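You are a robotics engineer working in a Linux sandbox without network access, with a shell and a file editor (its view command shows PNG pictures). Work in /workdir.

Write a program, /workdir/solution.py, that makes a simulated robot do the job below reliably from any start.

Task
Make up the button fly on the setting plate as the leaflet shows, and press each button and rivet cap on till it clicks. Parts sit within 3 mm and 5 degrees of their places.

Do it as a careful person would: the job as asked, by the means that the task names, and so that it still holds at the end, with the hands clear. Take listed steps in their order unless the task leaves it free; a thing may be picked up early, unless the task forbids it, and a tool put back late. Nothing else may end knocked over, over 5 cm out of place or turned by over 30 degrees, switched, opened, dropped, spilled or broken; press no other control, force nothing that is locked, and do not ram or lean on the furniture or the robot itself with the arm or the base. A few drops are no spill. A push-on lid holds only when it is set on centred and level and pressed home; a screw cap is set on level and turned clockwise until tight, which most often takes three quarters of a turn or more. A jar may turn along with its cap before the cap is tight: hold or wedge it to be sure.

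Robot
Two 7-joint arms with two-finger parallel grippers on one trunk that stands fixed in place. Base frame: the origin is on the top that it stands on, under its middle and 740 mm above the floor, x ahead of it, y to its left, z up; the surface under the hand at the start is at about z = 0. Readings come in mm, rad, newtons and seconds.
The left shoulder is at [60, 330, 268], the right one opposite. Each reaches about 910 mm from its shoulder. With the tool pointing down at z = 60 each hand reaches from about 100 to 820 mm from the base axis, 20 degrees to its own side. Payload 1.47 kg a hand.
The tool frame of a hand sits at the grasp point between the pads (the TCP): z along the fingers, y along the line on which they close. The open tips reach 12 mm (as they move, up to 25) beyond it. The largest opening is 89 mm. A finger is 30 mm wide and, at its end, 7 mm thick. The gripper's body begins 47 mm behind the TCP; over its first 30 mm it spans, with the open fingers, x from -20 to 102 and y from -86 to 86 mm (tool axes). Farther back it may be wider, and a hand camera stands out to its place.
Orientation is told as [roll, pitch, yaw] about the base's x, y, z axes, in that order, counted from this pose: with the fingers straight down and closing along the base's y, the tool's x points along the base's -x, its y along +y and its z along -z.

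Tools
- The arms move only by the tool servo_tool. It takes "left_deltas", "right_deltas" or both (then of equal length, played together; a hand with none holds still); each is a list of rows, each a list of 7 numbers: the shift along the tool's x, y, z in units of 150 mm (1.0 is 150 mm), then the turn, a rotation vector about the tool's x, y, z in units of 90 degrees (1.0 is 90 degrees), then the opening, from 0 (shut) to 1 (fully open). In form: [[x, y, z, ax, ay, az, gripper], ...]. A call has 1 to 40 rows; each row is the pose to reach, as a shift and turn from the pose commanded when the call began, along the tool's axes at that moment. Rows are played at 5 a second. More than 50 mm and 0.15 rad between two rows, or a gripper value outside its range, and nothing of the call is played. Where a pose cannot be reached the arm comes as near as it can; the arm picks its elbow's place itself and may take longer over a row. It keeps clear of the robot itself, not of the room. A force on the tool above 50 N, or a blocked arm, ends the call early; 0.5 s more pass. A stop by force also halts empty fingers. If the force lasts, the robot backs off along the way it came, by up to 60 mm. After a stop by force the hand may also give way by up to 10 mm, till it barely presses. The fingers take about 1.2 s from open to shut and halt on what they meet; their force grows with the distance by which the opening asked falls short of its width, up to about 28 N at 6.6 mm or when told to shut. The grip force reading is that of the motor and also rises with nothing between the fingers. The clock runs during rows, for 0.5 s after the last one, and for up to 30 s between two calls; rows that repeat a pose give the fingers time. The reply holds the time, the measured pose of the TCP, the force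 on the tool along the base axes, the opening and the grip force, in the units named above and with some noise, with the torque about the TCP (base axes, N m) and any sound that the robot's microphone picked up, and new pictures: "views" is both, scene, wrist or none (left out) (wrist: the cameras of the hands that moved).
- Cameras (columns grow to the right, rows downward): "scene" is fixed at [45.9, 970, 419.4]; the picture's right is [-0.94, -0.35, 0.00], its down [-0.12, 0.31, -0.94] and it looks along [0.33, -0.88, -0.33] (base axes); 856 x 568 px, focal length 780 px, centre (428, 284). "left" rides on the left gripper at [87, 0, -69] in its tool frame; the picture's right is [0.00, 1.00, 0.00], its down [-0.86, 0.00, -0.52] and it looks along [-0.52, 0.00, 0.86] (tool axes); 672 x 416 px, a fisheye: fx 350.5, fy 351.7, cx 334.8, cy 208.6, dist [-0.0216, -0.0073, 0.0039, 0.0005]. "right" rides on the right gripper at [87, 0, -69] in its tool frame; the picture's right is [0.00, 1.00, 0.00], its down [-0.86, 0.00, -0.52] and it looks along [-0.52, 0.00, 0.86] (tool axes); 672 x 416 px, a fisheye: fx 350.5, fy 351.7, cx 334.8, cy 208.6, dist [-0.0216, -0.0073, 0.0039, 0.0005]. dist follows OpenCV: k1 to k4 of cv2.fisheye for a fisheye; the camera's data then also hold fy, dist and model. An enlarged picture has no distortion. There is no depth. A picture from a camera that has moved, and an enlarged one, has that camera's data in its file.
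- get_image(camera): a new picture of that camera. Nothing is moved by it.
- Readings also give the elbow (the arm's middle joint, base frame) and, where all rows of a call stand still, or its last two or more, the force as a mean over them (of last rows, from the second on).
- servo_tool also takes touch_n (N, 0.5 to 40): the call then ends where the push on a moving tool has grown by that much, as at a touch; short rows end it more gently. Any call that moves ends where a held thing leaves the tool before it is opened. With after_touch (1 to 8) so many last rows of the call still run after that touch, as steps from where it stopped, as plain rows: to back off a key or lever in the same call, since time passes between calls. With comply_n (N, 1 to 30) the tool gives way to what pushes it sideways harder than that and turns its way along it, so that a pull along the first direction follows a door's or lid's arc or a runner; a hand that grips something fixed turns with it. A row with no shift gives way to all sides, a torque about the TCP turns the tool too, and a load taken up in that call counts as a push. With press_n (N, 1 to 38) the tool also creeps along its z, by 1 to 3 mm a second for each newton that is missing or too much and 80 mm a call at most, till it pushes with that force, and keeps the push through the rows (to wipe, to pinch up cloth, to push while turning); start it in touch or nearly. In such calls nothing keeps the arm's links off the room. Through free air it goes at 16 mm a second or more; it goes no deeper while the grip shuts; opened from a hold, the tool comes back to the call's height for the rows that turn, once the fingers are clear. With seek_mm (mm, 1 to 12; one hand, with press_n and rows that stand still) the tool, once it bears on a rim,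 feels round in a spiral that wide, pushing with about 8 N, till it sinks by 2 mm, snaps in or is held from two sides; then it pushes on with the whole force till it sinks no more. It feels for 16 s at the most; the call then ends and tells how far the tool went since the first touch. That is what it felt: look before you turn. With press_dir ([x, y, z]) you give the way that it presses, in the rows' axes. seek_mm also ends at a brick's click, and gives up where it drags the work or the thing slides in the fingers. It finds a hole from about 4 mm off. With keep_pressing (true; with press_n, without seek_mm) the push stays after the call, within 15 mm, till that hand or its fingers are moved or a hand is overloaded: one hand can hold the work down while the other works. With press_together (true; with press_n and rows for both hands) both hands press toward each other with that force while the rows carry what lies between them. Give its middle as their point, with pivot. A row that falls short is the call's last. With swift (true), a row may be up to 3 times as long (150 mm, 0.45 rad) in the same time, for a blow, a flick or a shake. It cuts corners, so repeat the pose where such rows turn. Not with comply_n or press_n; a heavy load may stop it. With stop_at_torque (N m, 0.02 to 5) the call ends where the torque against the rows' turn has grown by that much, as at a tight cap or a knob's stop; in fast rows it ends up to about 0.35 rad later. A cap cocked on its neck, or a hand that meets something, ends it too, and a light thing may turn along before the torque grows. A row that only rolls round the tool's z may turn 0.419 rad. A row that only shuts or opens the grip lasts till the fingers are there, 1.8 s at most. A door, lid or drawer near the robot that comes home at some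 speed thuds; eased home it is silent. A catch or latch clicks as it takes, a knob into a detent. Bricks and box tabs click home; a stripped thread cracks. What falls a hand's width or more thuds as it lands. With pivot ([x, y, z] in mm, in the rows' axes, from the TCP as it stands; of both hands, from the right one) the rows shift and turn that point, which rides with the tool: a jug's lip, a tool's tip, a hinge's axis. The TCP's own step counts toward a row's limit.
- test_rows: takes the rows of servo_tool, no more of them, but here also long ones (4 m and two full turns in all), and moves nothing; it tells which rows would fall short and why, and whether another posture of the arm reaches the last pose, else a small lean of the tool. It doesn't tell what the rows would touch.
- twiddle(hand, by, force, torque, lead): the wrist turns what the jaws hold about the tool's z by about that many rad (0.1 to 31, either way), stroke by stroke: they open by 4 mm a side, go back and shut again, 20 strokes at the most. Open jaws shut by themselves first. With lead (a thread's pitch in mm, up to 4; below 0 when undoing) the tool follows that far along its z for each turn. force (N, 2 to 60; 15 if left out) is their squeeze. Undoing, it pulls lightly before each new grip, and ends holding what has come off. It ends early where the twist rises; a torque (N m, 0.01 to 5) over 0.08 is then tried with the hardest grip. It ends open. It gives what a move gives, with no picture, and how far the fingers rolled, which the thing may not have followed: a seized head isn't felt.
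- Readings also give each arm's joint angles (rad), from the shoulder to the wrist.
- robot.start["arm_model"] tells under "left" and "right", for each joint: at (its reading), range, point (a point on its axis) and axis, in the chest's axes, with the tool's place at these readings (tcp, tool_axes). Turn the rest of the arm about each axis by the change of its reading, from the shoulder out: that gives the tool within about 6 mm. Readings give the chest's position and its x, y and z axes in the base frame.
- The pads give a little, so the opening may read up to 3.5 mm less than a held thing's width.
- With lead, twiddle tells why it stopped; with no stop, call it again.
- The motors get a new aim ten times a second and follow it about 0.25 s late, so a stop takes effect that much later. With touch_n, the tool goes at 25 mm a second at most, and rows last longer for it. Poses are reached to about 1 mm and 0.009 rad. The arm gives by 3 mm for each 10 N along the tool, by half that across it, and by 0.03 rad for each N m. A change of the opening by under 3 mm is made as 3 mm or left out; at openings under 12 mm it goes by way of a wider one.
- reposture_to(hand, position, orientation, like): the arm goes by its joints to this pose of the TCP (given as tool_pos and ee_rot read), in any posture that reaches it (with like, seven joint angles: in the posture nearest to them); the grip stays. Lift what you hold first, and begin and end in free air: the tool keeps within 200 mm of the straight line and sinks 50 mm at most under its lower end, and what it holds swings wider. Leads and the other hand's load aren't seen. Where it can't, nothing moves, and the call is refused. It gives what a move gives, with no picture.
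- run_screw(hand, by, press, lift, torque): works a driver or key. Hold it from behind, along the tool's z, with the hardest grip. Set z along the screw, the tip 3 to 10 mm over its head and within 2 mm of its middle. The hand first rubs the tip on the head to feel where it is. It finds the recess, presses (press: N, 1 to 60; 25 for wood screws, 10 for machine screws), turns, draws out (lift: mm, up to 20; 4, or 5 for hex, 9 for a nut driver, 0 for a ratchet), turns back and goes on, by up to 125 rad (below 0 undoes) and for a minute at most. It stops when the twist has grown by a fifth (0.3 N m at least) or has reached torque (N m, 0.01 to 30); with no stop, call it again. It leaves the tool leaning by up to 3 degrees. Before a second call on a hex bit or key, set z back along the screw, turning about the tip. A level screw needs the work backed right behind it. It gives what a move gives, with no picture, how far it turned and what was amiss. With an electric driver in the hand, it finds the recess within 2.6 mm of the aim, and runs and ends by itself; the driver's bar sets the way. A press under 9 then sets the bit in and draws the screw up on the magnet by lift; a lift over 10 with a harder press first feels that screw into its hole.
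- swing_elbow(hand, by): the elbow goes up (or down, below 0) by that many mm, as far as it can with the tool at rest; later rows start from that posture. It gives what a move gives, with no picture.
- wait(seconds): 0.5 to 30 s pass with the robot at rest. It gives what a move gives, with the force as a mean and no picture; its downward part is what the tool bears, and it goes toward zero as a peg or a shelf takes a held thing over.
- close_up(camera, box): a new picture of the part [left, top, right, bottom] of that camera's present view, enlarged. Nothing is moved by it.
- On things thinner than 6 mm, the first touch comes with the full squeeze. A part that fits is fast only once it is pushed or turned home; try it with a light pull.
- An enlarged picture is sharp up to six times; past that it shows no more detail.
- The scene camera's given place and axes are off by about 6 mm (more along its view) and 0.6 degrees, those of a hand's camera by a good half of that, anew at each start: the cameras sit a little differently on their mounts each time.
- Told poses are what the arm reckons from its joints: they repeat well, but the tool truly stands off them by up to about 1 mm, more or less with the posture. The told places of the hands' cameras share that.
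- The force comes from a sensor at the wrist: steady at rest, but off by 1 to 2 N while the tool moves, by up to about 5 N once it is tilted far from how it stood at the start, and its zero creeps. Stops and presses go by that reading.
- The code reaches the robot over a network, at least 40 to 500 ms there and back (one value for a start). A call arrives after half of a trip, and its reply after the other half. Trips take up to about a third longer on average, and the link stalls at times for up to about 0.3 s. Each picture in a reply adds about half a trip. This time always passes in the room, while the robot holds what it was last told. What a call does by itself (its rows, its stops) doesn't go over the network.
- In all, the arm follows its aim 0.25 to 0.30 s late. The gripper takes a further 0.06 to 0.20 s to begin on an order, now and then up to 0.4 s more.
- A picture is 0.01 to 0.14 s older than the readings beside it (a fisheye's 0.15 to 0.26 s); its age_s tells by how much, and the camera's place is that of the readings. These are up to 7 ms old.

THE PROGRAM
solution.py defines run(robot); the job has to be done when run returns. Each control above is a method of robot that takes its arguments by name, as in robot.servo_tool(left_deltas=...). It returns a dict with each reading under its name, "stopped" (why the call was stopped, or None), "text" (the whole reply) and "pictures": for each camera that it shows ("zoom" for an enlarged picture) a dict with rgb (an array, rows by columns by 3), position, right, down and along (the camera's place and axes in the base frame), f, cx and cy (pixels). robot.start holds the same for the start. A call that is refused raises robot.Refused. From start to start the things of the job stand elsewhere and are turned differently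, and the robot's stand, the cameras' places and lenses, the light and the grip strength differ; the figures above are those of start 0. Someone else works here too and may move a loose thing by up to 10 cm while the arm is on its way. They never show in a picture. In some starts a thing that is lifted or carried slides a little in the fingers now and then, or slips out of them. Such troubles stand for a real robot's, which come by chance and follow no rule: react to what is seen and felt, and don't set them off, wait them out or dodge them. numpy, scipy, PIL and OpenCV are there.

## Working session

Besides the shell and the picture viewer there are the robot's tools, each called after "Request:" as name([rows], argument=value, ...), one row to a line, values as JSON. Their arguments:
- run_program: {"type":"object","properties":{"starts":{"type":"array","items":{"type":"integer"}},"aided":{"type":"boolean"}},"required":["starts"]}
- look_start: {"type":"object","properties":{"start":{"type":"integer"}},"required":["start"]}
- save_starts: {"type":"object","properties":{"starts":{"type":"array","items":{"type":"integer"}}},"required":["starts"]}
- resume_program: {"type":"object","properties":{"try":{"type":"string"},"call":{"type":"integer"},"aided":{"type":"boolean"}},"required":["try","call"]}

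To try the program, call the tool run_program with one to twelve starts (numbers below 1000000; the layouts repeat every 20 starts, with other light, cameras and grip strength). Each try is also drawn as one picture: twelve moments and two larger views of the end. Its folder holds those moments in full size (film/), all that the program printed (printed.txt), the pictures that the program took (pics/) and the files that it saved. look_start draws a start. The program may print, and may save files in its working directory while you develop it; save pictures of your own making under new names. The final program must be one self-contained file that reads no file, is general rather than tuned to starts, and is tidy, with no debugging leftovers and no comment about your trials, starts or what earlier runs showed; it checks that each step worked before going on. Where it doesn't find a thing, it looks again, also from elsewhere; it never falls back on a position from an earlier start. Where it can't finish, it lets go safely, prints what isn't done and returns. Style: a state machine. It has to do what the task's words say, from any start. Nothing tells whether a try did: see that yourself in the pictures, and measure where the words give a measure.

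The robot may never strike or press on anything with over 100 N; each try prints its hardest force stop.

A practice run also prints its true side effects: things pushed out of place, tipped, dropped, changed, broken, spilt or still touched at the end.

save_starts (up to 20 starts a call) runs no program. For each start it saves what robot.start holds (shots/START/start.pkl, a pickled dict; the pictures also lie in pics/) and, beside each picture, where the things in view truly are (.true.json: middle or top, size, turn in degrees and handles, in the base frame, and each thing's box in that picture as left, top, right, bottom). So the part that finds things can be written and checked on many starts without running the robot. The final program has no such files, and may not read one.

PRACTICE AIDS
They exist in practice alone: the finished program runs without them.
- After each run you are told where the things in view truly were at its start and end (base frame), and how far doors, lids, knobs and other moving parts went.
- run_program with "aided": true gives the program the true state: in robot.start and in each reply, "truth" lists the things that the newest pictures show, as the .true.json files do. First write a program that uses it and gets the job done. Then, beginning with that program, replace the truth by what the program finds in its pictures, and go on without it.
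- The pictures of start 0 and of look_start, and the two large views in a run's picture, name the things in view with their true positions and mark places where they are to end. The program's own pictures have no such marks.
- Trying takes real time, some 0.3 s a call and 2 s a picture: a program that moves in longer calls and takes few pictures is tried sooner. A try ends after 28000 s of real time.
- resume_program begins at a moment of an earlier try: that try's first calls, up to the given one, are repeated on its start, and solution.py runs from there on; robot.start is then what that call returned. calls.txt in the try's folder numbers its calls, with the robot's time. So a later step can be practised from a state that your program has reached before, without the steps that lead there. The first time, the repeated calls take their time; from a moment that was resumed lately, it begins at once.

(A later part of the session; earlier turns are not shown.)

View /workdir/dev/m1.png

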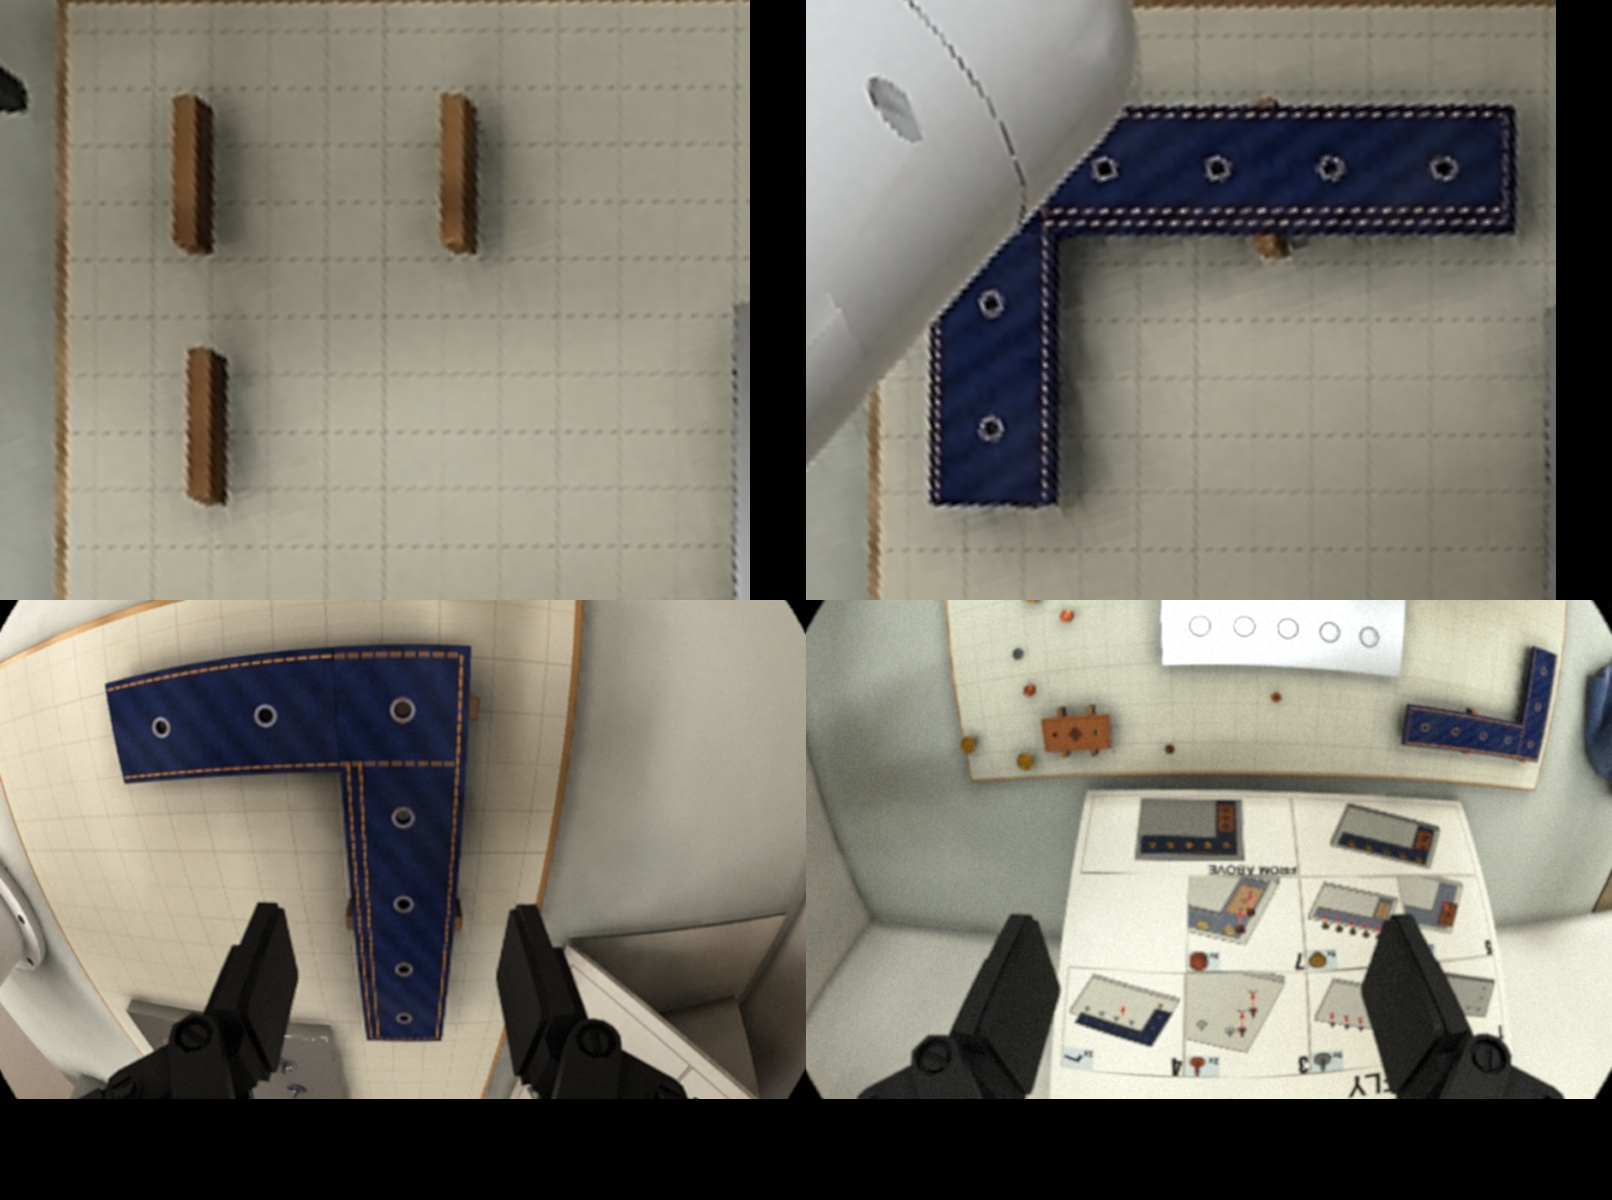

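```bash
cd /workdir && ls dev dev/src runs && wc -l dev/src/* && cat dev/src/00_head.py dev/src/10_shapes.py
```

```text
dev:
ba.py
base.py
cal4.pkl
kin.py
m1.png
m2.png
m3.png
mont.py
obs.pkl
pic.py
prof.py
sph.py
src
t_prof.py
t_rect.py
t_small.py
truth.py

dev/src:
00_head.py
10_shapes.py
20_vision.py
30_bench.py
40_arm.py
50_plan.py
60_find.py

runs:
002_start0
003_start2
004_start2
005_start2
  107 dev/src/00_head.py
  132 dev/src/10_shapes.py
  242 dev/src/20_vision.py
  117 dev/src/30_bench.py
  220 dev/src/40_arm.py
  282 dev/src/50_plan.py
  216 dev/src/60_find.py
 1316 total
"""Make up the button fly on the setting plate.

The leaflet's order is: five tacks and two rivet posts into the plate's recesses, the denim over
them, the leather patch over the posts, then five buttons and two caps pressed on till they click.

Everything is found in the hand cameras' pictures by fitting the parts' outlines to edges. A part
that has fallen over is stood up on a free spot first. `Job` is the state machine.
Lengths are in mm, angles in rad, forces in N; poses are 4 x 4 matrices in the base frame.
"""
import functools
import itertools

import cv2
import numpy as np
from scipy.optimize import least_squares
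from scipy.spatial.transform import Rotation

UP = np.array([0.0, 0.0, 1.0])
DOWN = np.diag([-1.0, 1.0, -1.0, 1.0])  # the tool with its fingers straight down
DEGREE = np.pi / 180
inverse = np.linalg.inv


class Setback(Exception):
    """A step did not work; the job tidies up, looks again and goes on."""


class NoViewpoint(Setback):
    """Neither camera can be brought to see a place."""


# --------------------------------------------------------------------------------------------
# Poses
# --------------------------------------------------------------------------------------------

def length(vectors):
    return np.linalg.norm(vectors, axis=-1)


def unit(vectors):
    return vectors / (length(vectors)[..., None] + 1e-12)


def shift(offsets):
    offsets = np.asarray(offsets, float)
    poses = np.tile(np.eye(4), offsets.shape[:-1] + (1, 1))
    poses[..., :3, 3] = offsets
    return poses


def turn(axis, angles):
    poses = np.tile(np.eye(4), np.shape(angles) + (1, 1))
    i, j = {"x": (1, 2), "y": (2, 0), "z": (0, 1)}[axis]
    poses[..., i, i] = poses[..., j, j] = np.cos(angles)
    poses[..., j, i], poses[..., i, j] = np.sin(angles), -np.sin(angles)
    return poses


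def apply(poses, points):
    """The points carried by one pose, or a list of points carried by each of many poses."""
    origin = poses[:3, 3] if poses.ndim == 2 else poses[..., None, :3, 3]
    return np.asarray(points) @ np.swapaxes(poses[..., :3, :3], -1, -2) + origin


def nudged(pose, offset, rotation, pivot):
    """The pose turned about a pivot by a rotation vector, then shifted."""
    motion = np.eye(4)
    motion[:3, :3] = Rotation.from_rotvec(rotation).as_matrix()
    return shift(pivot + offset) @ motion @ shift(-pivot) @ pose


def rotation_between(first, second):
    """The rotation vector, in base axes, that takes the first pose's axes to the second's."""
    return Rotation.from_matrix(second[:3, :3] @ first[:3, :3].T).as_rotvec()


def along(axis):
    """A pose with this z axis and a level y axis."""
    return turn("z", np.arctan2(axis[1], axis[0])) @ turn("y", np.arccos(np.clip(axis[2], -1, 1)))


def tilt_of(poses):
    return np.arccos(np.clip(poses[..., 2, 2], -1, 1))


def yaw_of(pose):
    return np.arctan2(pose[1, 0], pose[0, 0])


def full_turn(count):
    return np.arange(count) * 2 * np.pi / count


def circle(count):
    angles = full_turn(count)
    return np.stack([np.cos(angles), np.sin(angles), np.zeros(count)], axis=1)


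def grid(xs, ys, z=0.0):
    return np.stack(np.broadcast_arrays(np.asarray(xs, float)[:, None], ys, z), axis=-1)


def spread(half, step):
    count = int(round(half / step))
    return np.arange(-count, count + 1) * step


# --------------------------------------------------------------------------------------------
# The shapes of the things
# --------------------------------------------------------------------------------------------

class Turned:
    """A small metal part, round about its z axis, with its origin in its underside.

    pieces: convex profiles as (height, radius); marks: circles that show as creases;
    bands: (height, width) where the fingers can hold it; steady: the tilt from which it still
    falls upright; bite: how far the fingertips go past the first band when it is fitted.
    """

    def __init__(self, name, metal, pieces, marks, bands, steady, bite):
        self.name, self.metal, self.marks, self.bands = name, metal, marks, bands
        self.steady, self.bite = steady, bite
        self.pieces = [np.array(piece, float) for piece in pieces]
        self.height, self.radius = np.vstack(self.pieces).max(axis=0)
        self.middle = UP * self.height / 2
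        self.cloud = np.vstack([h * UP + r * circle(24) for h, r in np.vstack(self.pieces)])

    def outline(self, pose, eye):
        """Points, tangents and weights of the edges that show from the eye."""
        sight = unit(apply(inverse(pose), eye) - self.middle)
        points, tangents, weights = self._edges(2 * int(np.arccos(sight[2]) / DEGREE / 2) + 1)
        facing = pose @ turn("z", np.arctan2(sight[1], sight[0]))
        return apply(facing, points), tangents @ facing[:3, :3].T, weights

    @functools.lru_cache(maxsize=None)
    def _edges(self, degrees):
        across, side, sight = turn("y", degrees * DEGREE)[:3, :3].T
        points, tangents, weights = [], [], []
        for piece in self.pieces:
            cloud = np.vstack([h * UP + r * circle(72) for h, r in piece])
            flat = np.stack([cloud @ across, cloud @ side], axis=1)
            hull = cv2.convexHull(flat.astype(np.float32), returnPoints=False)[:, 0]
            hull = np.append(hull, hull[0])
            run = np.append(0, np.cumsum(length(np.diff(flat[hull], axis=0))))
            stops = np.arange(0.3, run[-1], 0.6)
            points.append(np.stack([np.interp(stops, run, c) for c in cloud[hull].T], axis=1))
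            tangents.append(np.diff(cloud[hull], axis=0)[np.searchsorted(run, stops) - 1])
            weights.append(np.ones(len(stops)))
        for h, r in self.marks:
            spokes = circle(int(10 * r))
            points.append(h * UP + r * spokes)
            tangents.append(np.cross(UP, spokes))
            weights.append(np.full(len(spokes), 0.5))
        points, tangents, weights = (np.concatenate(a) for a in (points, tangents, weights))
        rays = points[:, None] + np.arange(0.5, 20, 0.5)[:, None] * sight
        shown = np.ones(len(points), bool)
        for piece in self.pieces:
            radius = np.interp(rays[..., 2], piece[:, 0], piece[:, 1], left=0, right=0)
            shown &= (length(rays[..., :2]) > radius - 0.1).all(axis=1)
        doubled = length(np.cross(points[:, None] - points, sight)) < 0.35
        shown &= ~(np.tril(doubled, -1) & shown).any(axis=1)
        return points[shown], tangents[shown], weights[shown]


class Flat:
    """A flat thing with its origin in its top face.

    corners: its outline, anticlockwise; frame: a closed line printed on it;
    holes, radii: the circles that show round each hole.
    """

    def __init__(self, name, thickness, corners, frame=(), holes=(), radii=(), rimmed=True):
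        self.name, self.thickness, self.radii = name, thickness, radii
        self.corners = np.array([(x, y, 0.0) for x, y in corners])
        self.holes = np.array([(x, y, 0.0) for x, y in holes])
        self.cloud = np.vstack([self.corners, self.corners - thickness * UP])
        self.low, self.high = self.cloud.min(axis=0), self.cloud.max(axis=0)
        self.middle = (self.low + self.high) / 2 * (1, 1, 0)
        self.radius = length(self.high - self.middle)
        lines = [self._line(self.corners)] if rimmed else []
        lines += [self._line(np.array([(x, y, 0.0) for x, y in frame]))] if frame else []
        for hole, circles in zip(self.holes, radii):
            lines += [(hole + r * circle(36), np.cross(UP, circle(36))) for r in circles]
        self.points, self.tangents = (np.vstack(a) for a in zip(*lines))
        self.rim = np.arange(len(lines[0][0]) if rimmed else 0)

    @staticmethod
    def _line(corners):
        sides = np.roll(corners, -1, axis=0) - corners
        counts = np.ceil(length(sides) / min(5, length(sides).sum() / 100)).astype(int)
        points = [corner + side * (np.arange(count)[:, None] + 0.5) / count
                  for corner, side, count in zip(corners, sides, counts)]
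        return np.vstack(points), np.repeat(unit(sides), counts, axis=0)

    def outline(self, pose, eye):
        """Points, tangents and weights of the edges that show from the eye."""
        sight = apply(inverse(pose), eye) - self.points[self.rim]
        facing = self.rim[(np.cross(self.tangents[self.rim], UP) * sight).sum(axis=1) > 0]
        points = np.vstack([self.points, self.points[facing] - self.thickness * UP])
        tangents = np.vstack([self.tangents, self.tangents[facing]])
        return apply(pose, points), tangents @ pose[:3, :3].T, np.ones(len(points))


def oblong(x0, x1, y0, y1):
    return [(x0, y0), (x1, y0), (x1, y1), (x0, y1)]


TACK = Turned("tack", "steel", [[(0, 6), (1.5, 6)], [(1.5, 1.5), (9.3, 1.5), (12, 0.35)]],
              marks=[(0, 6), (1.5, 6)],
              bands=[(6.5, 3), (0.75, 12)], steady=45 * DEGREE, bite=3.0)
POST = Turned("rivet post", "copper", [[(0, 5), (1.5, 5)], [(1.5, 1.5), (11.2, 1.5), (14, 0.3)]],
              marks=[(0, 5), (1.5, 5)],
              bands=[(6.5, 3), (0.75, 10)], steady=35 * DEGREE, bite=3.0)
BUTTON = Turned("button", "brass",
                [[(0, 4.75), (6, 4.75)], [(6, 8.2), (7.2, 9.5), (10, 9.5), (10.6, 8.7)]],
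                marks=[(0, 4.75), (0, 2.7), (10, 9.5), (10.6, 8.7), (10.6, 7.45), (10.6, 2.8)],
                bands=[(8.5, 19), (0.6, 9.5)], steady=18 * DEGREE, bite=4.5)
CAP = Turned("rivet cap", "copper",
             [[(0, 5.9), (3, 5.55)], [(3, 5.55), (3.4, 6), (6.2, 6), (7, 5.2)]],
             marks=[(0, 5.9), (0, 2.7), (6.2, 6), (7, 5.2), (7, 3.95), (7, 2.75)],
             bands=[(4.5, 12)], steady=35 * DEGREE, bite=2.7)

ROW = [(0, -38.0 * k) for k in range(5)]
PAIR = [(-45.0, 0), (-87.0, 0)]
RECESS = 2.0
PLATE = Flat("setting plate", 12, oblong(-115, 34, -185, 34), holes=ROW + PAIR,
             radii=[(8.3, 9.5)] * 5 + [(7.3, 8.5)] * 2, rimmed=False)
DENIM = Flat("denim", 4, [(-21, -175), (21, -175), (21, 21), (-112, 21), (-112, -21), (-21, -21)],
             holes=ROW + PAIR, radii=[(2.8, 3.7)] * 7)
PATCH = Flat("leather patch", 3, oblong(-34, 34, -17, 17), holes=[(-21, 0), (21, 0)],
             radii=[(2.6,)] * 2)
MAT = Flat("mat", 9, oblong(-150, 150, -338, 338), frame=oblong(-147, 147, -335, 335))
LEAFLET = Flat("leaflet", 2, oblong(0, 325, -210, 210), frame=oblong(10, 280, -200, 200))
LEAFLET_SLOPE = 55 * DEGREE
PLATE_TOP = MAT.thickness + PLATE.thickness
SMALL = (TACK, POST, BUTTON, CAP)
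PINS = (TACK, POST)
```

```bash
cd /workdir && cat dev/src/20_vision.py
```

```text
# --------------------------------------------------------------------------------------------
# Seeing
# --------------------------------------------------------------------------------------------

def pixels_of(lens, rays):
    """Where rays in a camera's own axes (right, down, along) show in its picture."""
    if lens.get("model") == "fisheye":
        off_axis = length(rays[..., :2]) + 1e-9
        angle = np.arctan2(off_axis, rays[..., 2])
        scale = angle * np.polyval(np.append(1, lens["dist"])[::-1], angle ** 2) / off_axis
    else:
        scale = 1 / np.maximum(rays[..., 2], 1e-3)
    focal = (lens["f"], lens.get("fy") or lens["f"])
    return rays[..., :2] * scale[..., None] * focal + (lens["cx"], lens["cy"])


class View:
    """A picture, the camera's pose, and the solids that may hide things in it.

    Colours are kept as logarithms (brightness, red over green, green over blue), so that
    differences between them do not depend on the light.
    """

    def __init__(self, picture, camera, screens):
        self.lens = {key: picture.get(key) for key in ("model", "dist", "f", "fy", "cx", "cy")}
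        self.camera, self.eye, self.screens = camera, camera[:3, 3], screens
        red, green, blue = np.log(np.asarray(picture["rgb"], np.float32) + 14).transpose(2, 0, 1)
        self.colours = np.dstack([(red + green + blue) / 3, red - green, green - blue])

    def pixels(self, points):
        return pixels_of(self.lens, apply(inverse(self.camera), points))

    def grain(self, point):
        """The size of a pixel at this point."""
        return length(point - self.eye) / self.lens["f"]

    def sees(self, points, margin=2):
        pixels = self.pixels(points)
        size = np.array(self.colours.shape[1::-1])
        seen = ((pixels >= margin) & (pixels < size - margin)).all(axis=-1)
        return seen & ~self.screens.hide(self.eye, points)

    def sample(self, points, blur):
        """The colours at a two-dimensional array of points, blurred by so many pixels."""
        pixels = self.pixels(points).astype(np.float32)
        size = np.array(self.colours.shape[1::-1])
        low = np.clip(pixels.min(axis=(0, 1)) - 3 * blur - 1, 0, size - 2).astype(int)
        high = np.clip(pixels.max(axis=(0, 1)) + 3 * blur + 2, low + 2, size).astype(int)
        crop = cv2.GaussianBlur(self.colours[low[1]:high[1], low[0]:high[0]], (0, 0), blur)
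        return cv2.remap(crop, pixels - low.astype(np.float32), None, cv2.INTER_LINEAR,
                         borderMode=cv2.BORDER_REPLICATE)

    def edge_field(self, points):
        """On a square grid of points: how clear an edge is (0 to 1) and, as the complex
        number's angle, twice the angle at which it runs."""
        middle = points.mean(axis=(0, 1))
        stride = length(points[1, 0] - points[0, 0]) / self.grain(middle)
        first, second = np.gradient(self.sample(points, max(0.6, stride / 2)), axis=(0, 1))
        energy = (first ** 2 + second ** 2).sum(axis=2) + (0.03 * min(1, stride)) ** 2
        return (-((first + 1j * second) ** 2).sum(axis=2) / energy).astype(np.complex64)

    def edge_gaps(self, points, normals, window):
        """How far along its normal each point is from an edge nearby, and how sure that is."""
        grain = self.grain(points.mean(axis=0))
        blur = max(0.7, 0.07 / grain, window / grain / 6)
        step = blur * grain * 0.7
        offsets = spread(3 * window + 2 * step, step)
        colours = self.sample(points[:, None] + offsets[:, None] * normals[:, None], blur)
        slope = length(colours[:, 2:] - colours[:, :-2])
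        before, here, after = slope[:, :-2], slope[:, 1:-1], slope[:, 2:]
        bend = np.minimum(before - 2 * here + after, -1e-6)
        gaps = offsets[2:-2] + step * np.clip((before - after) / (2 * bend), -1, 1)
        near = np.exp(-0.5 * (gaps / window) ** 2) * (here > before) * (here >= after)
        votes = (near * here) ** 2
        gap = (votes * gaps).sum(axis=1) / (votes.sum(axis=1) + 1e-12)
        return gap, (near * here ** 2 / (here ** 2 + 0.04 ** 2)).max(axis=1)


class Match:
    """A fitted pose, the share of the outline found in the last view, and the weight of all
    the outline that was found less that of the outline that was missed."""

    def __init__(self, shape, pose, share, evidence):
        self.shape, self.pose, self.share, self.evidence = shape, pose, share, evidence


def fit(shape, pose, views, slack, capture, axes=np.eye(3)):
    """Draw a shape's outline onto the edges in the views, from up to `capture` mm away.

    slack: how far the pose may be off along and about each of the axes.
    The pose that it gives is the one that the last view shows.
    """
    errors = np.zeros(3 + 3 * len(views))  # the pose's, then the place of each earlier view
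    prior = np.diag(np.append(slack, [0.35] * (len(errors) - 6)) ** -2.0)
    for window in np.append(np.geomspace(capture, 0.2, 7), [0.2] * 3):
        pivot = apply(pose, shape.middle)
        matrix, vector, evidence = prior.copy(), -prior @ errors, 0.0
        for k, view in enumerate(views):
            own = slice(6 + 3 * k, 9 + 3 * k)
            offset = np.zeros(3) if k == len(views) - 1 else errors[own]
            points, tangents, weights = shape.outline(pose, view.eye)
            seen = view.sees(points + offset)
            if seen.sum() < 6:
                share = 0.0
                continue
            points, weights = points[seen], weights[seen]
            normals = unit(np.cross(points - view.eye, tangents[seen]))
            width = max(window, view.grain(pivot))
            gaps, trust = view.edge_gaps(points + offset, normals, width)
            rows = np.zeros((len(points), len(errors)))
            rows[:, :3], rows[:, 3:6] = normals @ axes, np.cross(points - pivot, normals) @ axes
            if k < len(views) - 1:
                rows[:, own] = normals
            weighted = rows.T * (weights * trust / width ** 2)
            matrix += weighted @ rows
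            vector += weighted @ gaps
            share = weights @ trust / weights.sum()
            evidence += weights @ (trust - 0.4) / len(views)
        change = np.linalg.solve(matrix, vector)
        errors += change
        pose = nudged(pose, axes @ change[:3], axes @ change[3:6], pivot)
    return Match(shape, pose, share, evidence)


def directions(count):
    """So many directions spread evenly over the sphere."""
    z, angle = np.linspace(1, -1, count), np.arange(count) * np.pi * (3 - np.sqrt(5))
    return np.stack([np.sqrt(1 - z ** 2) * np.cos(angle), np.sqrt(1 - z ** 2) * np.sin(angle), z], 1)


def guess_turned(shape, axes, point, views, level):
    """The likeliest poses of a small part near a point, resting on a surface at this level."""
    step, span = 0.5, 26
    ticks = spread(span * step + 12, step)
    fields = []
    for view in views:
        plane = along(unit(view.eye - point))[:3, :2]
        field = view.edge_field(point + grid(ticks, ticks)[..., :2] @ plane.T)
        windows = np.lib.stride_tricks.sliding_window_view(field, (2 * span + 1,) * 2)
        fields.append((view.eye, plane, windows))
    around = grid(spread(8, step), spread(8, step)).reshape(-1, 3)
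    guesses = []
    for axis in axes:
        pose = shift(point) @ along(axis) @ shift(-shape.middle)
        offsets = around + UP * (level - apply(pose, shape.cloud)[:, 2].min())
        total = np.zeros(len(offsets))
        for eye, plane, windows in fields:
            points, tangents, weights = shape.outline(pose, eye)
            cells = np.rint((points - point) @ plane / step).astype(int) + len(windows) // 2
            kernel = (unit(tangents @ plane) @ (1, -1j)) ** 2 * weights / np.sqrt(weights.sum())
            match = np.tensordot(kernel.astype(np.complex64), windows[tuple(cells.T)], 1).real
            places = np.clip(np.rint(offsets @ plane / step).astype(int), -span, span) + span
            total += match[tuple(places.T)]
        guesses.append((total.max(), shift(offsets[total.argmax()]) @ pose))
    unlike = []
    for _, pose in sorted(guesses, key=lambda guess: -guess[0]):
        if all(pose[:3, 2] @ other[:3, 2] < 0.93 for other in unlike):
            unlike.append(pose)
    return unlike[:5]


def guess_holed(shape, point, half, view):
    """The level pose, at the point's height, in which a flat thing's holes show best."""
    step = 0.7
    points = point + grid(spread(half, step), spread(half, step))
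    field = view.edge_field(points)
    spokes = grid(spread(12, step), spread(12, step)) @ (1, 1j, 0)
    ring = sum(np.exp(-((abs(spokes) - radius) / step) ** 2) for radius in shape.radii[0])
    kernel = (-np.exp(2j * np.angle(spokes)) * ring / ring.sum()).astype(np.complex64)
    match = cv2.filter2D(field.real, -1, kernel.real) + cv2.filter2D(field.imag, -1, kernel.imag)
    peaks = match == cv2.dilate(match, np.ones((15, 15)))
    centres = points[peaks][np.argsort(-match[peaks])[:12]]
    poses = (shift(centres)[:, None, None] @ turn("z", full_turn(360))[:, None]
             @ shift(-shape.holes)).reshape(-1, 4, 4)
    cells = np.rint((apply(poses, shape.holes) - points[0, 0])[..., :2] / step).astype(int)
    cells = np.clip(cells, 0, len(points) - 1)
    lenient = match + cv2.dilate(match, np.ones((7, 7)))
    return poses[lenient[cells[..., 0], cells[..., 1]].sum(axis=1).argmax()]


def guess_outline(shape, poses, half, view):
    """Where a large thing's outline shows best, shifted by up to `half` from one of the poses."""
    step = 2.0
    offsets = grid(spread(half, step), spread(half, step)).reshape(-1, 3)
    guesses = []
    for pose in poses:
        points, tangents, _ = shape.outline(pose, view.eye)
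        normals = unit(np.cross(points - view.eye, tangents))
        places = points + offsets[:, None]
        contrast = length(view.sample(places + normals, 1) - view.sample(places - normals, 1))
        match = np.minimum(contrast, 0.2).mean(axis=1)
        guesses.append((match.max(), shift(offsets[match.argmax()]) @ pose))
    return max(guesses, key=lambda guess: guess[0])[1]


def line_kernel(angle, size):
    kernel = np.zeros((size, size), np.uint8)
    reach = np.rint(size // 2 * np.array([np.cos(angle), np.sin(angle)])).astype(int)
    return cv2.line(kernel, (size // 2 - reach).tolist(), (size // 2 + reach).tolist(), 1)


def find_spots(view, points):
    """Small compact marks on a 1 mm grid of points, as (strength, point), strongest first."""
    colours = view.sample(points, 0.9)
    kernels = [line_kernel(angle, 31) for angle in full_turn(12) / 2]
    standing_out = np.zeros_like(colours)
    for signed in (colours, -colours):
        ground = np.max([cv2.morphologyEx(signed, cv2.MORPH_OPEN, k) for k in kernels], axis=0)
        standing_out += signed - ground
    strength = cv2.GaussianBlur(length(standing_out), (0, 0), 3)
    strength -= cv2.GaussianBlur(np.minimum(strength, 2 * np.median(strength)), (0, 0), 15)
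    peaks = (strength == cv2.dilate(strength, np.ones((19, 19)))) & (strength > 0.025)
    seen = view.sees(points[peaks], margin=12)
    return sorted(zip(strength[peaks][seen], points[peaks][seen]), key=lambda spot: -spot[0])


def metal_at(view, point):
    """What a small part at this point is made of, by its colour against its surroundings."""
    offsets = grid(spread(24, 0.5), spread(24, 0.5))
    colours = view.sample(point + offsets, 1.5)
    colours -= np.median(colours[length(offsets) > 14], axis=0)
    _, red, yellow = colours[length(offsets) < 8].T
    if np.mean((yellow > 0.5) & (yellow > 1.8 * red)) > 0.25:
        return "brass"
    return "copper" if np.mean((red > 0.4) & (red > yellow)) > 0.06 else "steel"


def find_swatches(view, points, shape):
    """The middles of the areas, on a 1 mm grid, that have the denim's or the patch's colour."""
    colours = view.sample(points, 1.5)
    light, red, yellow = (colours - np.median(view.colours[::4, ::4], axis=(0, 1))).transpose(2, 0, 1)
    if shape is DENIM:
        mask = (yellow < -0.3) & (light < -0.3)
    else:
        mask = (red > 0.28) & (red > 0.7 * yellow)
    mask = cv2.morphologyEx(mask.astype(np.uint8), cv2.MORPH_CLOSE, np.ones((9, 9)))
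    mask = cv2.morphologyEx(mask, cv2.MORPH_OPEN, np.ones((19, 19)))
    count, labels = cv2.connectedComponents(mask)
    middles = [points[labels == label].mean(axis=0) for label in range(1, count)]
    return [middle for middle in middles if view.sees(middle + 12 * UP, margin=12)]
```

```bash
cd /workdir && cat dev/src/30_bench.py dev/src/40_arm.py
```

```text
# --------------------------------------------------------------------------------------------
# What stands where
# --------------------------------------------------------------------------------------------

class Block:
    """A box between two corners of a frame, with its upright edges rounded."""

    def __init__(self, frame, low, high, rounding=0.0):
        low, high = np.array(low, float), np.array(high, float)
        self.to_own = inverse(frame @ shift((low + high) / 2))
        self.half, self.rounding = (high - low) / 2, rounding

    def distance(self, points):
        beyond = abs(apply(self.to_own, points)) - self.half
        x, y, z = beyond[..., 0] + self.rounding, beyond[..., 1] + self.rounding, beyond[..., 2]
        return self._joined(self._joined(x, y) - self.rounding, z)

    @staticmethod
    def _joined(a, b):
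        return np.where((a > 0) & (b > 0), np.sqrt(a * a + b * b), np.maximum(a, b))

    def hides(self, eye, points):
        start = apply(self.to_own, points)
        way = apply(self.to_own, eye) - start + 1e-9
        first, second = (-self.half - start) / way, (self.half - start) / way
        enter, leave = np.minimum(first, second).max(axis=-1), np.maximum(first, second).min(axis=-1)
        return (enter < leave) & (leave > 0) & (enter < 1)


def pillar(frame, radius, bottom, top):
    return Block(frame, (-radius, -radius, bottom), (radius, radius, top), radius)


class Solids:
    def __init__(self, blocks):
        self.blocks = list(blocks)

    def distance(self, points):
        return functools.reduce(np.minimum, (block.distance(points) for block in self.blocks))

    def hide(self, eye, points):
        points = points + 1.5 * unit(eye - points)
        return np.any([block.hides(eye, points) for block in self.blocks], axis=0)

    def near(self, point, reach):
        return Solids(block for block in self.blocks if block.distance(point) < reach)


class Part:
    """A thing of the job: its pose, the views that it rests on, and how often it gave trouble."""

    def __init__(self, shape, pose, views=()):
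        self.shape, self.pose, self.views, self.troubles = shape, pose, list(views), 0

    @property
    def middle(self):
        return apply(self.pose, self.shape.middle)

    def blocks(self):
        if self.shape is DENIM:
            return [Block(self.pose, (-21, -175, -4), (21, 21, 0)),
                    Block(self.pose, (-112, -21, -4), (21, 21, 0))]
        if self.shape in SMALL:
            return [pillar(self.pose, piece[:, 1].max(), piece[0, 0], piece[-1, 0])
                    for piece in self.shape.pieces]
        return [Block(self.pose, self.shape.low, self.shape.high)]


# The wooden rests on which the denim and the patch are laid out, as x and y spans under them.
RESTS = {DENIM: [(-27, 27, -92, -84), (-15, -7, -27, 27), (-84, -76, -27, 27)],
         PATCH: [(-18, -11, -24, 24), (11, 18, -24, 24)]}
FAR = 2000.0


class Bench:
    """The table, the robot's stand, and everything that has been found on the table."""

    def __init__(self, shoulders):
        base = np.eye(4)
        self.fixed = [Block(base, (-FAR, -FAR, -FAR), (FAR, FAR, 0)),
                      pillar(base, 20, 0, FAR), pillar(base, 48, 0, 60),
                      Block(base, (-110, -32, 45), (88, 32, 105))]
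        for x, y, z in shoulders:
            self.fixed += [pillar(shift((x, y, 0)), 66, 0, 14), pillar(shift((x, y, 0)), 48, 0, z)]
        # The arms keep within these bounds, where the room's walls may stand.
        self.bounds = [Block(base, (-FAR, -FAR, 0), (FAR, shoulders[:, 1].min() - 160, FAR)),
                       Block(base, (700, -FAR, 0), (FAR, FAR, FAR))]
        self.plate = self.mat = self.leaflet = None
        self.rests, self.loose, self.fitted = [], [], []

    def furniture(self):
        found = [thing for thing in (self.plate, self.mat, self.leaflet) if thing]
        return self.fixed + self.rests + [block for thing in found for block in thing.blocks()]

    def blocks(self, without=None):
        parts = [part for part in self.loose + self.fitted if part is not without]
        return self.furniture() + self.bounds + [b for part in parts for b in part.blocks()]

    def supports(self, without=None):
        """All that a small part can lie on or be hidden by."""
        flat = [part for part in self.loose + self.fitted
                if part.shape not in SMALL and part is not without]
        return Solids(self.furniture() + [block for part in flat for block in part.blocks()])

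    def level_at(self, points):
        """The height of the surface at these points."""
        heights = np.arange(0, 30.5, 0.5)
        column = np.asarray(points)[..., None, :] * (1, 1, 0) + (heights[:, None] - 0.25) * UP
        return ((self.supports().distance(column) < 0) * heights).max(axis=-1)

    def add(self, part):
        self.loose.append(part)
        if part.shape in RESTS and part.middle[2] - part.shape.thickness > MAT.thickness + 6:
            self.rests += [Block(part.pose, (x0, y0, -20), (x1, y1, -part.shape.thickness))
                           for x0, x1, y0, y1 in RESTS[part.shape]]


# --------------------------------------------------------------------------------------------
# The arms
# --------------------------------------------------------------------------------------------

FULL_OPENING = 89.0
FINGER_HALF = 15.0
FINGER_THICKNESS = 7.0


def finger_reach(opening):
    """How far the fingertips stand out beyond the TCP; they swing on 55 mm links."""
    return np.sqrt(55.0 ** 2 - (opening / 2 - 8.5) ** 2) - 29.6


def finger_points(shut, opening):
    """Points, in the tool frame, on the space that the fingertips sweep between two openings."""
    outline = ([(x, 0) for x in np.linspace(-FINGER_HALF, FINGER_HALF, 11)]
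               + [(x, back) for x in (-FINGER_HALF, 0, FINGER_HALF) for back in (2, 4.5, 7, 10, 15)])
    faces = [(shut / 2, shut), ((shut + opening) / 4 + FINGER_THICKNESS / 2, shut),
             (opening / 2 + FINGER_THICKNESS, opening)]
    return np.array([(x, side * y, finger_reach(width) - back)
                     for x, back in outline for y, width in faces for side in (-1, 1)])


def hand_balls(opening):
    """Centres and radii, in the tool frame, of balls that cover the hand above its fingertips."""
    tip, gap = finger_reach(opening), opening / 2
    half = [(8, gap + 7, tip - 25, 8), (-8, gap + 7, tip - 25, 8), (8, gap + 9, tip - 41, 9),
            (-8, gap + 9, tip - 41, 9), (0, gap + 22, tip - 62, 19), (0, 30, -75, 26),
            (0, 16, -108, 39)]
    balls = np.array([(x, side * y, z, r) for x, y, z, r in half for side in (-1, 1)]
                     + [(92, 0, -78, 20), (65, 0, -110, 16)])
    return balls[:, :3], balls[:, 3]


def hand_screens(pose, opening):
    """The blocks with which the hand hides things from its own camera."""
    tip, gap = finger_reach(opening), opening / 2 - 0.25
    sizes = [(FINGER_HALF + 0.4, 8, 0.4), (FINGER_HALF + 1, 15, -16), (22, 50, -46)]
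    return [Block(pose @ turn("z", side), (-x, gap, -200), (x, gap + thickness, tip + end))
            for x, thickness, end in sizes for side in (0, np.pi)]


class Chain:
    """An arm's joints and links. It solves for postures with the elbow upright."""

    RADII = np.array([54, 52, 50, 52, 54, 54, 48, 50, 46, 38, 44, 44, 46, 42, 41])
    UPPER_ARM, WRIST = slice(0, 4), slice(12, None)

    def __init__(self, model, chest):
        self.at, self.limits = np.array(model["at"]), np.array(model["range"])
        self.points = apply(chest, model["point"])
        self.axes = unit(np.array(model["axis"]) @ chest[:3, :3].T)
        self.tool = shift(model["tcp"])
        self.tool[:3, :3] = np.array(model["tool_axes"]).T
        self.tool = chest @ self.tool
        self.shoulder = self.points[1]

    def forward(self, joints):
        """For rows of joint angles: the tool's poses, and a point and the axis of each joint."""
        carried = np.tile(np.eye(4), (len(joints), 1, 1))
        points, axes = [], []
        for angles, point, axis in zip((joints - self.at).T, self.points, self.axes):
            points.append(carried[:, :3, :3] @ point + carried[:, :3, 3])
            axes.append(carried[:, :3, :3] @ axis)
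            frame = shift(point) @ along(axis)
            carried = carried @ frame @ turn("z", angles) @ inverse(frame)
        return carried @ self.tool, np.stack(points, axis=1), np.stack(axes, axis=1)

    def solve(self, goals):
        """Joint angles for these tool poses, and whether each is within the arm's range."""
        way = goals[:, :3, 3] - 150 * goals[:, :3, 2] - self.shoulder
        joints = np.tile([0, 0.2, 0, 2.1, 0, 0.85, 0], (len(goals), 1))
        joints[:, 0] = np.arctan2(way[:, 1], way[:, 0]) * np.sign(self.axes[0, 2])
        used = [0, 1, 3, 4, 5]
        for _ in range(16):
            tools, points, axes = self.forward(joints)
            tcp, pointing = tools[:, None, :3, 3], tools[:, None, :3, 2]
            rates = np.concatenate([np.cross(axes, tcp - points) / 300, np.cross(axes, pointing)],
                                   axis=2)[:, used]
            error = np.hstack([(goals - tools)[:, :3, 3] / 300, (goals - tools)[:, :3, 2]])
            change = np.linalg.solve(rates @ rates.transpose(0, 2, 1) + 1e-3 * np.eye(5),
                                     rates @ error[..., None])[..., 0]
            joints[:, used] += change / np.maximum(1, 2.5 * abs(change).max(axis=1))[:, None]
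        wanted = (tools[:, :3, :2] * goals[:, :3, :1]).sum(axis=1)
        roll_sense = np.sign(self.axes[6] @ self.tool[:3, 2])
        joints[:, 6] = np.arctan2(wanted[:, 1], wanted[:, 0]) * roll_sense
        within = (joints > self.limits[:, 0] + 0.14) & (joints < self.limits[:, 1] - 0.14)
        return joints, within.all(axis=1) & (length(error) < 0.004) & (joints[:, 3] > 0.7)

    def balls(self, joints):
        """The tool's poses, and the centres of balls (RADII) that cover the links."""
        tools, points, axes = self.forward(joints)
        shoulder, top, elbow, wrist, flange = (points[:, k] for k in (1, 2, 3, 4, 6))
        out = axes * np.sign(self.shoulder[1])  # the housings bulge to the side
        upper, tool = unit(top - shoulder), tools[:, :3, 2]
        fore = axes[:, 4] * np.sign((axes[:, 4] * (wrist - elbow)).sum(axis=1))[:, None]
        return tools, np.stack([
            shoulder, shoulder - 75 * out[:, 1], shoulder + 90 * upper - 65 * out[:, 1],
            shoulder + 180 * upper, elbow, elbow + 80 * out[:, 3],
            wrist - 250 * fore + 65 * out[:, 3], wrist - 180 * fore,
            wrist - 120 * fore + 20 * out[:, 5], wrist - 60 * fore + 65 * out[:, 5],
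            wrist + 60 * out[:, 5], wrist, flange - 105 * tool, flange - 50 * tool, flange], axis=1)


def told_camera(picture):
    pose = shift(picture["position"])
    axes = np.array([picture["right"], picture["down"], picture["along"]]).T
    pose[:3, :3] = Rotation.from_matrix(axes).as_matrix()
    return pose


class Arm:
    """One arm: its readings, its moves and its camera.

    `aim` is the best guess of the pose last commanded, from which rows are counted.
    `bias` carries the arm's own readings into the frame that both arms share.
    """

    def __init__(self, robot, side):
        self.robot, self.side = robot, side
        chest = shift(robot.start["chest position"])
        chest[:3, :3] = np.array(robot.start["chest axes"]).T
        self.chain = Chain(robot.start["arm_model"][side], chest)
        self.bias, self.load = np.zeros(3), np.zeros((0, 3))
        self.clicked = self.parked = False
        self._read(robot.start)
        self.aim, self.opening = self.pose, min(self.width, FULL_OPENING)
        self.lens = robot.start["pictures"][side]
        self.mount = self.told_mount = inverse(self.pose) @ told_camera(self.lens)

    def _read(self, reply):
        def reading(name):
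            return np.array(reply[f"{self.side}_{name}"], float)

        self.pose = shift(reading("tool_pos") + self.bias)
        self.pose[:3, :3] = Rotation.from_euler("xyz", reading("ee_rot")).as_matrix() @ DOWN[:3, :3]
        self.joints, self.force = reading("joint angles"), reading("contact_force")
        self.width = float(reading("width"))
        sounds = " ".join(line for line in reply["text"].splitlines() if "heard" in line)
        self.clicked = self.clicked or "snap" in sounds or "click" in sounds

    def correct(self, offset):
        """Shift the frame in which this arm's readings are taken."""
        self.bias = self.bias + offset
        self.pose, self.aim = shift(offset) @ self.pose, shift(offset) @ self.aim

    def _call(self, control, **arguments):
        try:
            return getattr(self.robot, control)(**arguments)
        except self.robot.Refused as refusal:
            raise Setback(f"{control} was refused: {refusal}") from refusal

    def move(self, *legs, opening=None, hold=0, touch=None, loaded=False):
        """Go straight through the legs, each (pose, mm a row). Tells whether a touch ended it."""
        self.opening = self.opening if opening is None else opening
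        poses, start = [], self.aim
        for goal, step in legs:
            way, rotation = (goal - start)[:3, 3], rotation_between(start, goal)
            count = int(np.ceil(max(length(way) / step, length(rotation) / 0.1, 1)))
            poses += [nudged(start, way * k / count, rotation * k / count, start[:3, 3])
                      for k in range(1, count + 1)]
            start = goal
        rows = [np.r_[relative[:3, 3] / 150, rotation_between(np.eye(4), relative) / (np.pi / 2),
                      self.opening / FULL_OPENING].tolist()
                for relative in inverse(self.aim) @ np.array(poses + [start] * hold or [start])]
        reply = self._call("servo_tool", **{f"{self.side}_deltas": rows},
                           **({"touch_n": touch} if touch else {}))
        self._read(reply)
        stopped = reply["stopped"] or ""
        miss = (self.pose - start)[:3, 3]
        if stopped or (length(miss) > 4 and not loaded):
            self.aim = self.pose
            if touch and "as much as was asked" in stopped:
                return True
            raise Setback(stopped or f"the {self.side} hand fell short")
        trust = 0.0 if loaded else 0.3
        self.aim = nudged(start, trust * miss, trust * rotation_between(start, self.pose), start[:3, 3])
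        return False

    def swing(self, goal, joints):
        """Go by the joints to this pose, in the posture given."""
        angles = Rotation.from_matrix((goal @ DOWN)[:3, :3]).as_euler("xyz")
        self.parked = False
        reply = self._call("reposture_to", hand=self.side, like=joints.tolist(),
                           position=(goal[:3, 3] - self.bias).tolist(), orientation=angles.tolist())
        self._read(reply)
        self.aim = goal
        if reply["stopped"] or length((self.pose - goal)[:3, 3]) > 5:
            self.aim = self.pose
            raise Setback(reply["stopped"] or f"the {self.side} arm fell short")

    def rest(self):
        """Let the arm come to rest, and read it again."""
        self._read(self._call("wait", seconds=0.5))

    def shot(self, points=None, margin=0.0):
        """A picture, whole or enlarged round the points, with the tool's pose as it was read."""
        if points is None:
            picture = self._call("get_image", camera=self.side)["pictures"][self.side]
        else:
            rays = apply(inverse(self.pose @ self.mount), np.reshape(points, (-1, 3)))
            pixels = pixels_of(self.lens, rays)
            pad = 1.1 * margin * self.lens["f"] / length(rays).min()
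            size = np.array(self.lens["rgb"].shape[1::-1])
            span = np.clip(np.ptp(pixels, axis=0) + 2 * pad, 112, size)
            corner = np.clip((pixels.min(axis=0) + pixels.max(axis=0) - span) / 2, 0, size - span)
            box = np.r_[corner, corner + span].astype(int).tolist()
            picture = self._call("close_up", camera=self.side, box=box)["pictures"]["zoom"]
        tool = told_camera(picture) @ inverse(self.told_mount)  # finer than the angles read
        tool[:3, 3] = self.pose[:3, 3] - self.bias
        self.pose = shift(self.bias) @ tool
        return picture, tool, self.width

    def view(self, shot, screens):
        picture, tool, width = shot
        tool = shift(self.bias) @ tool
        return View(picture, tool @ self.mount, Solids(screens + hand_screens(tool, width)))
```

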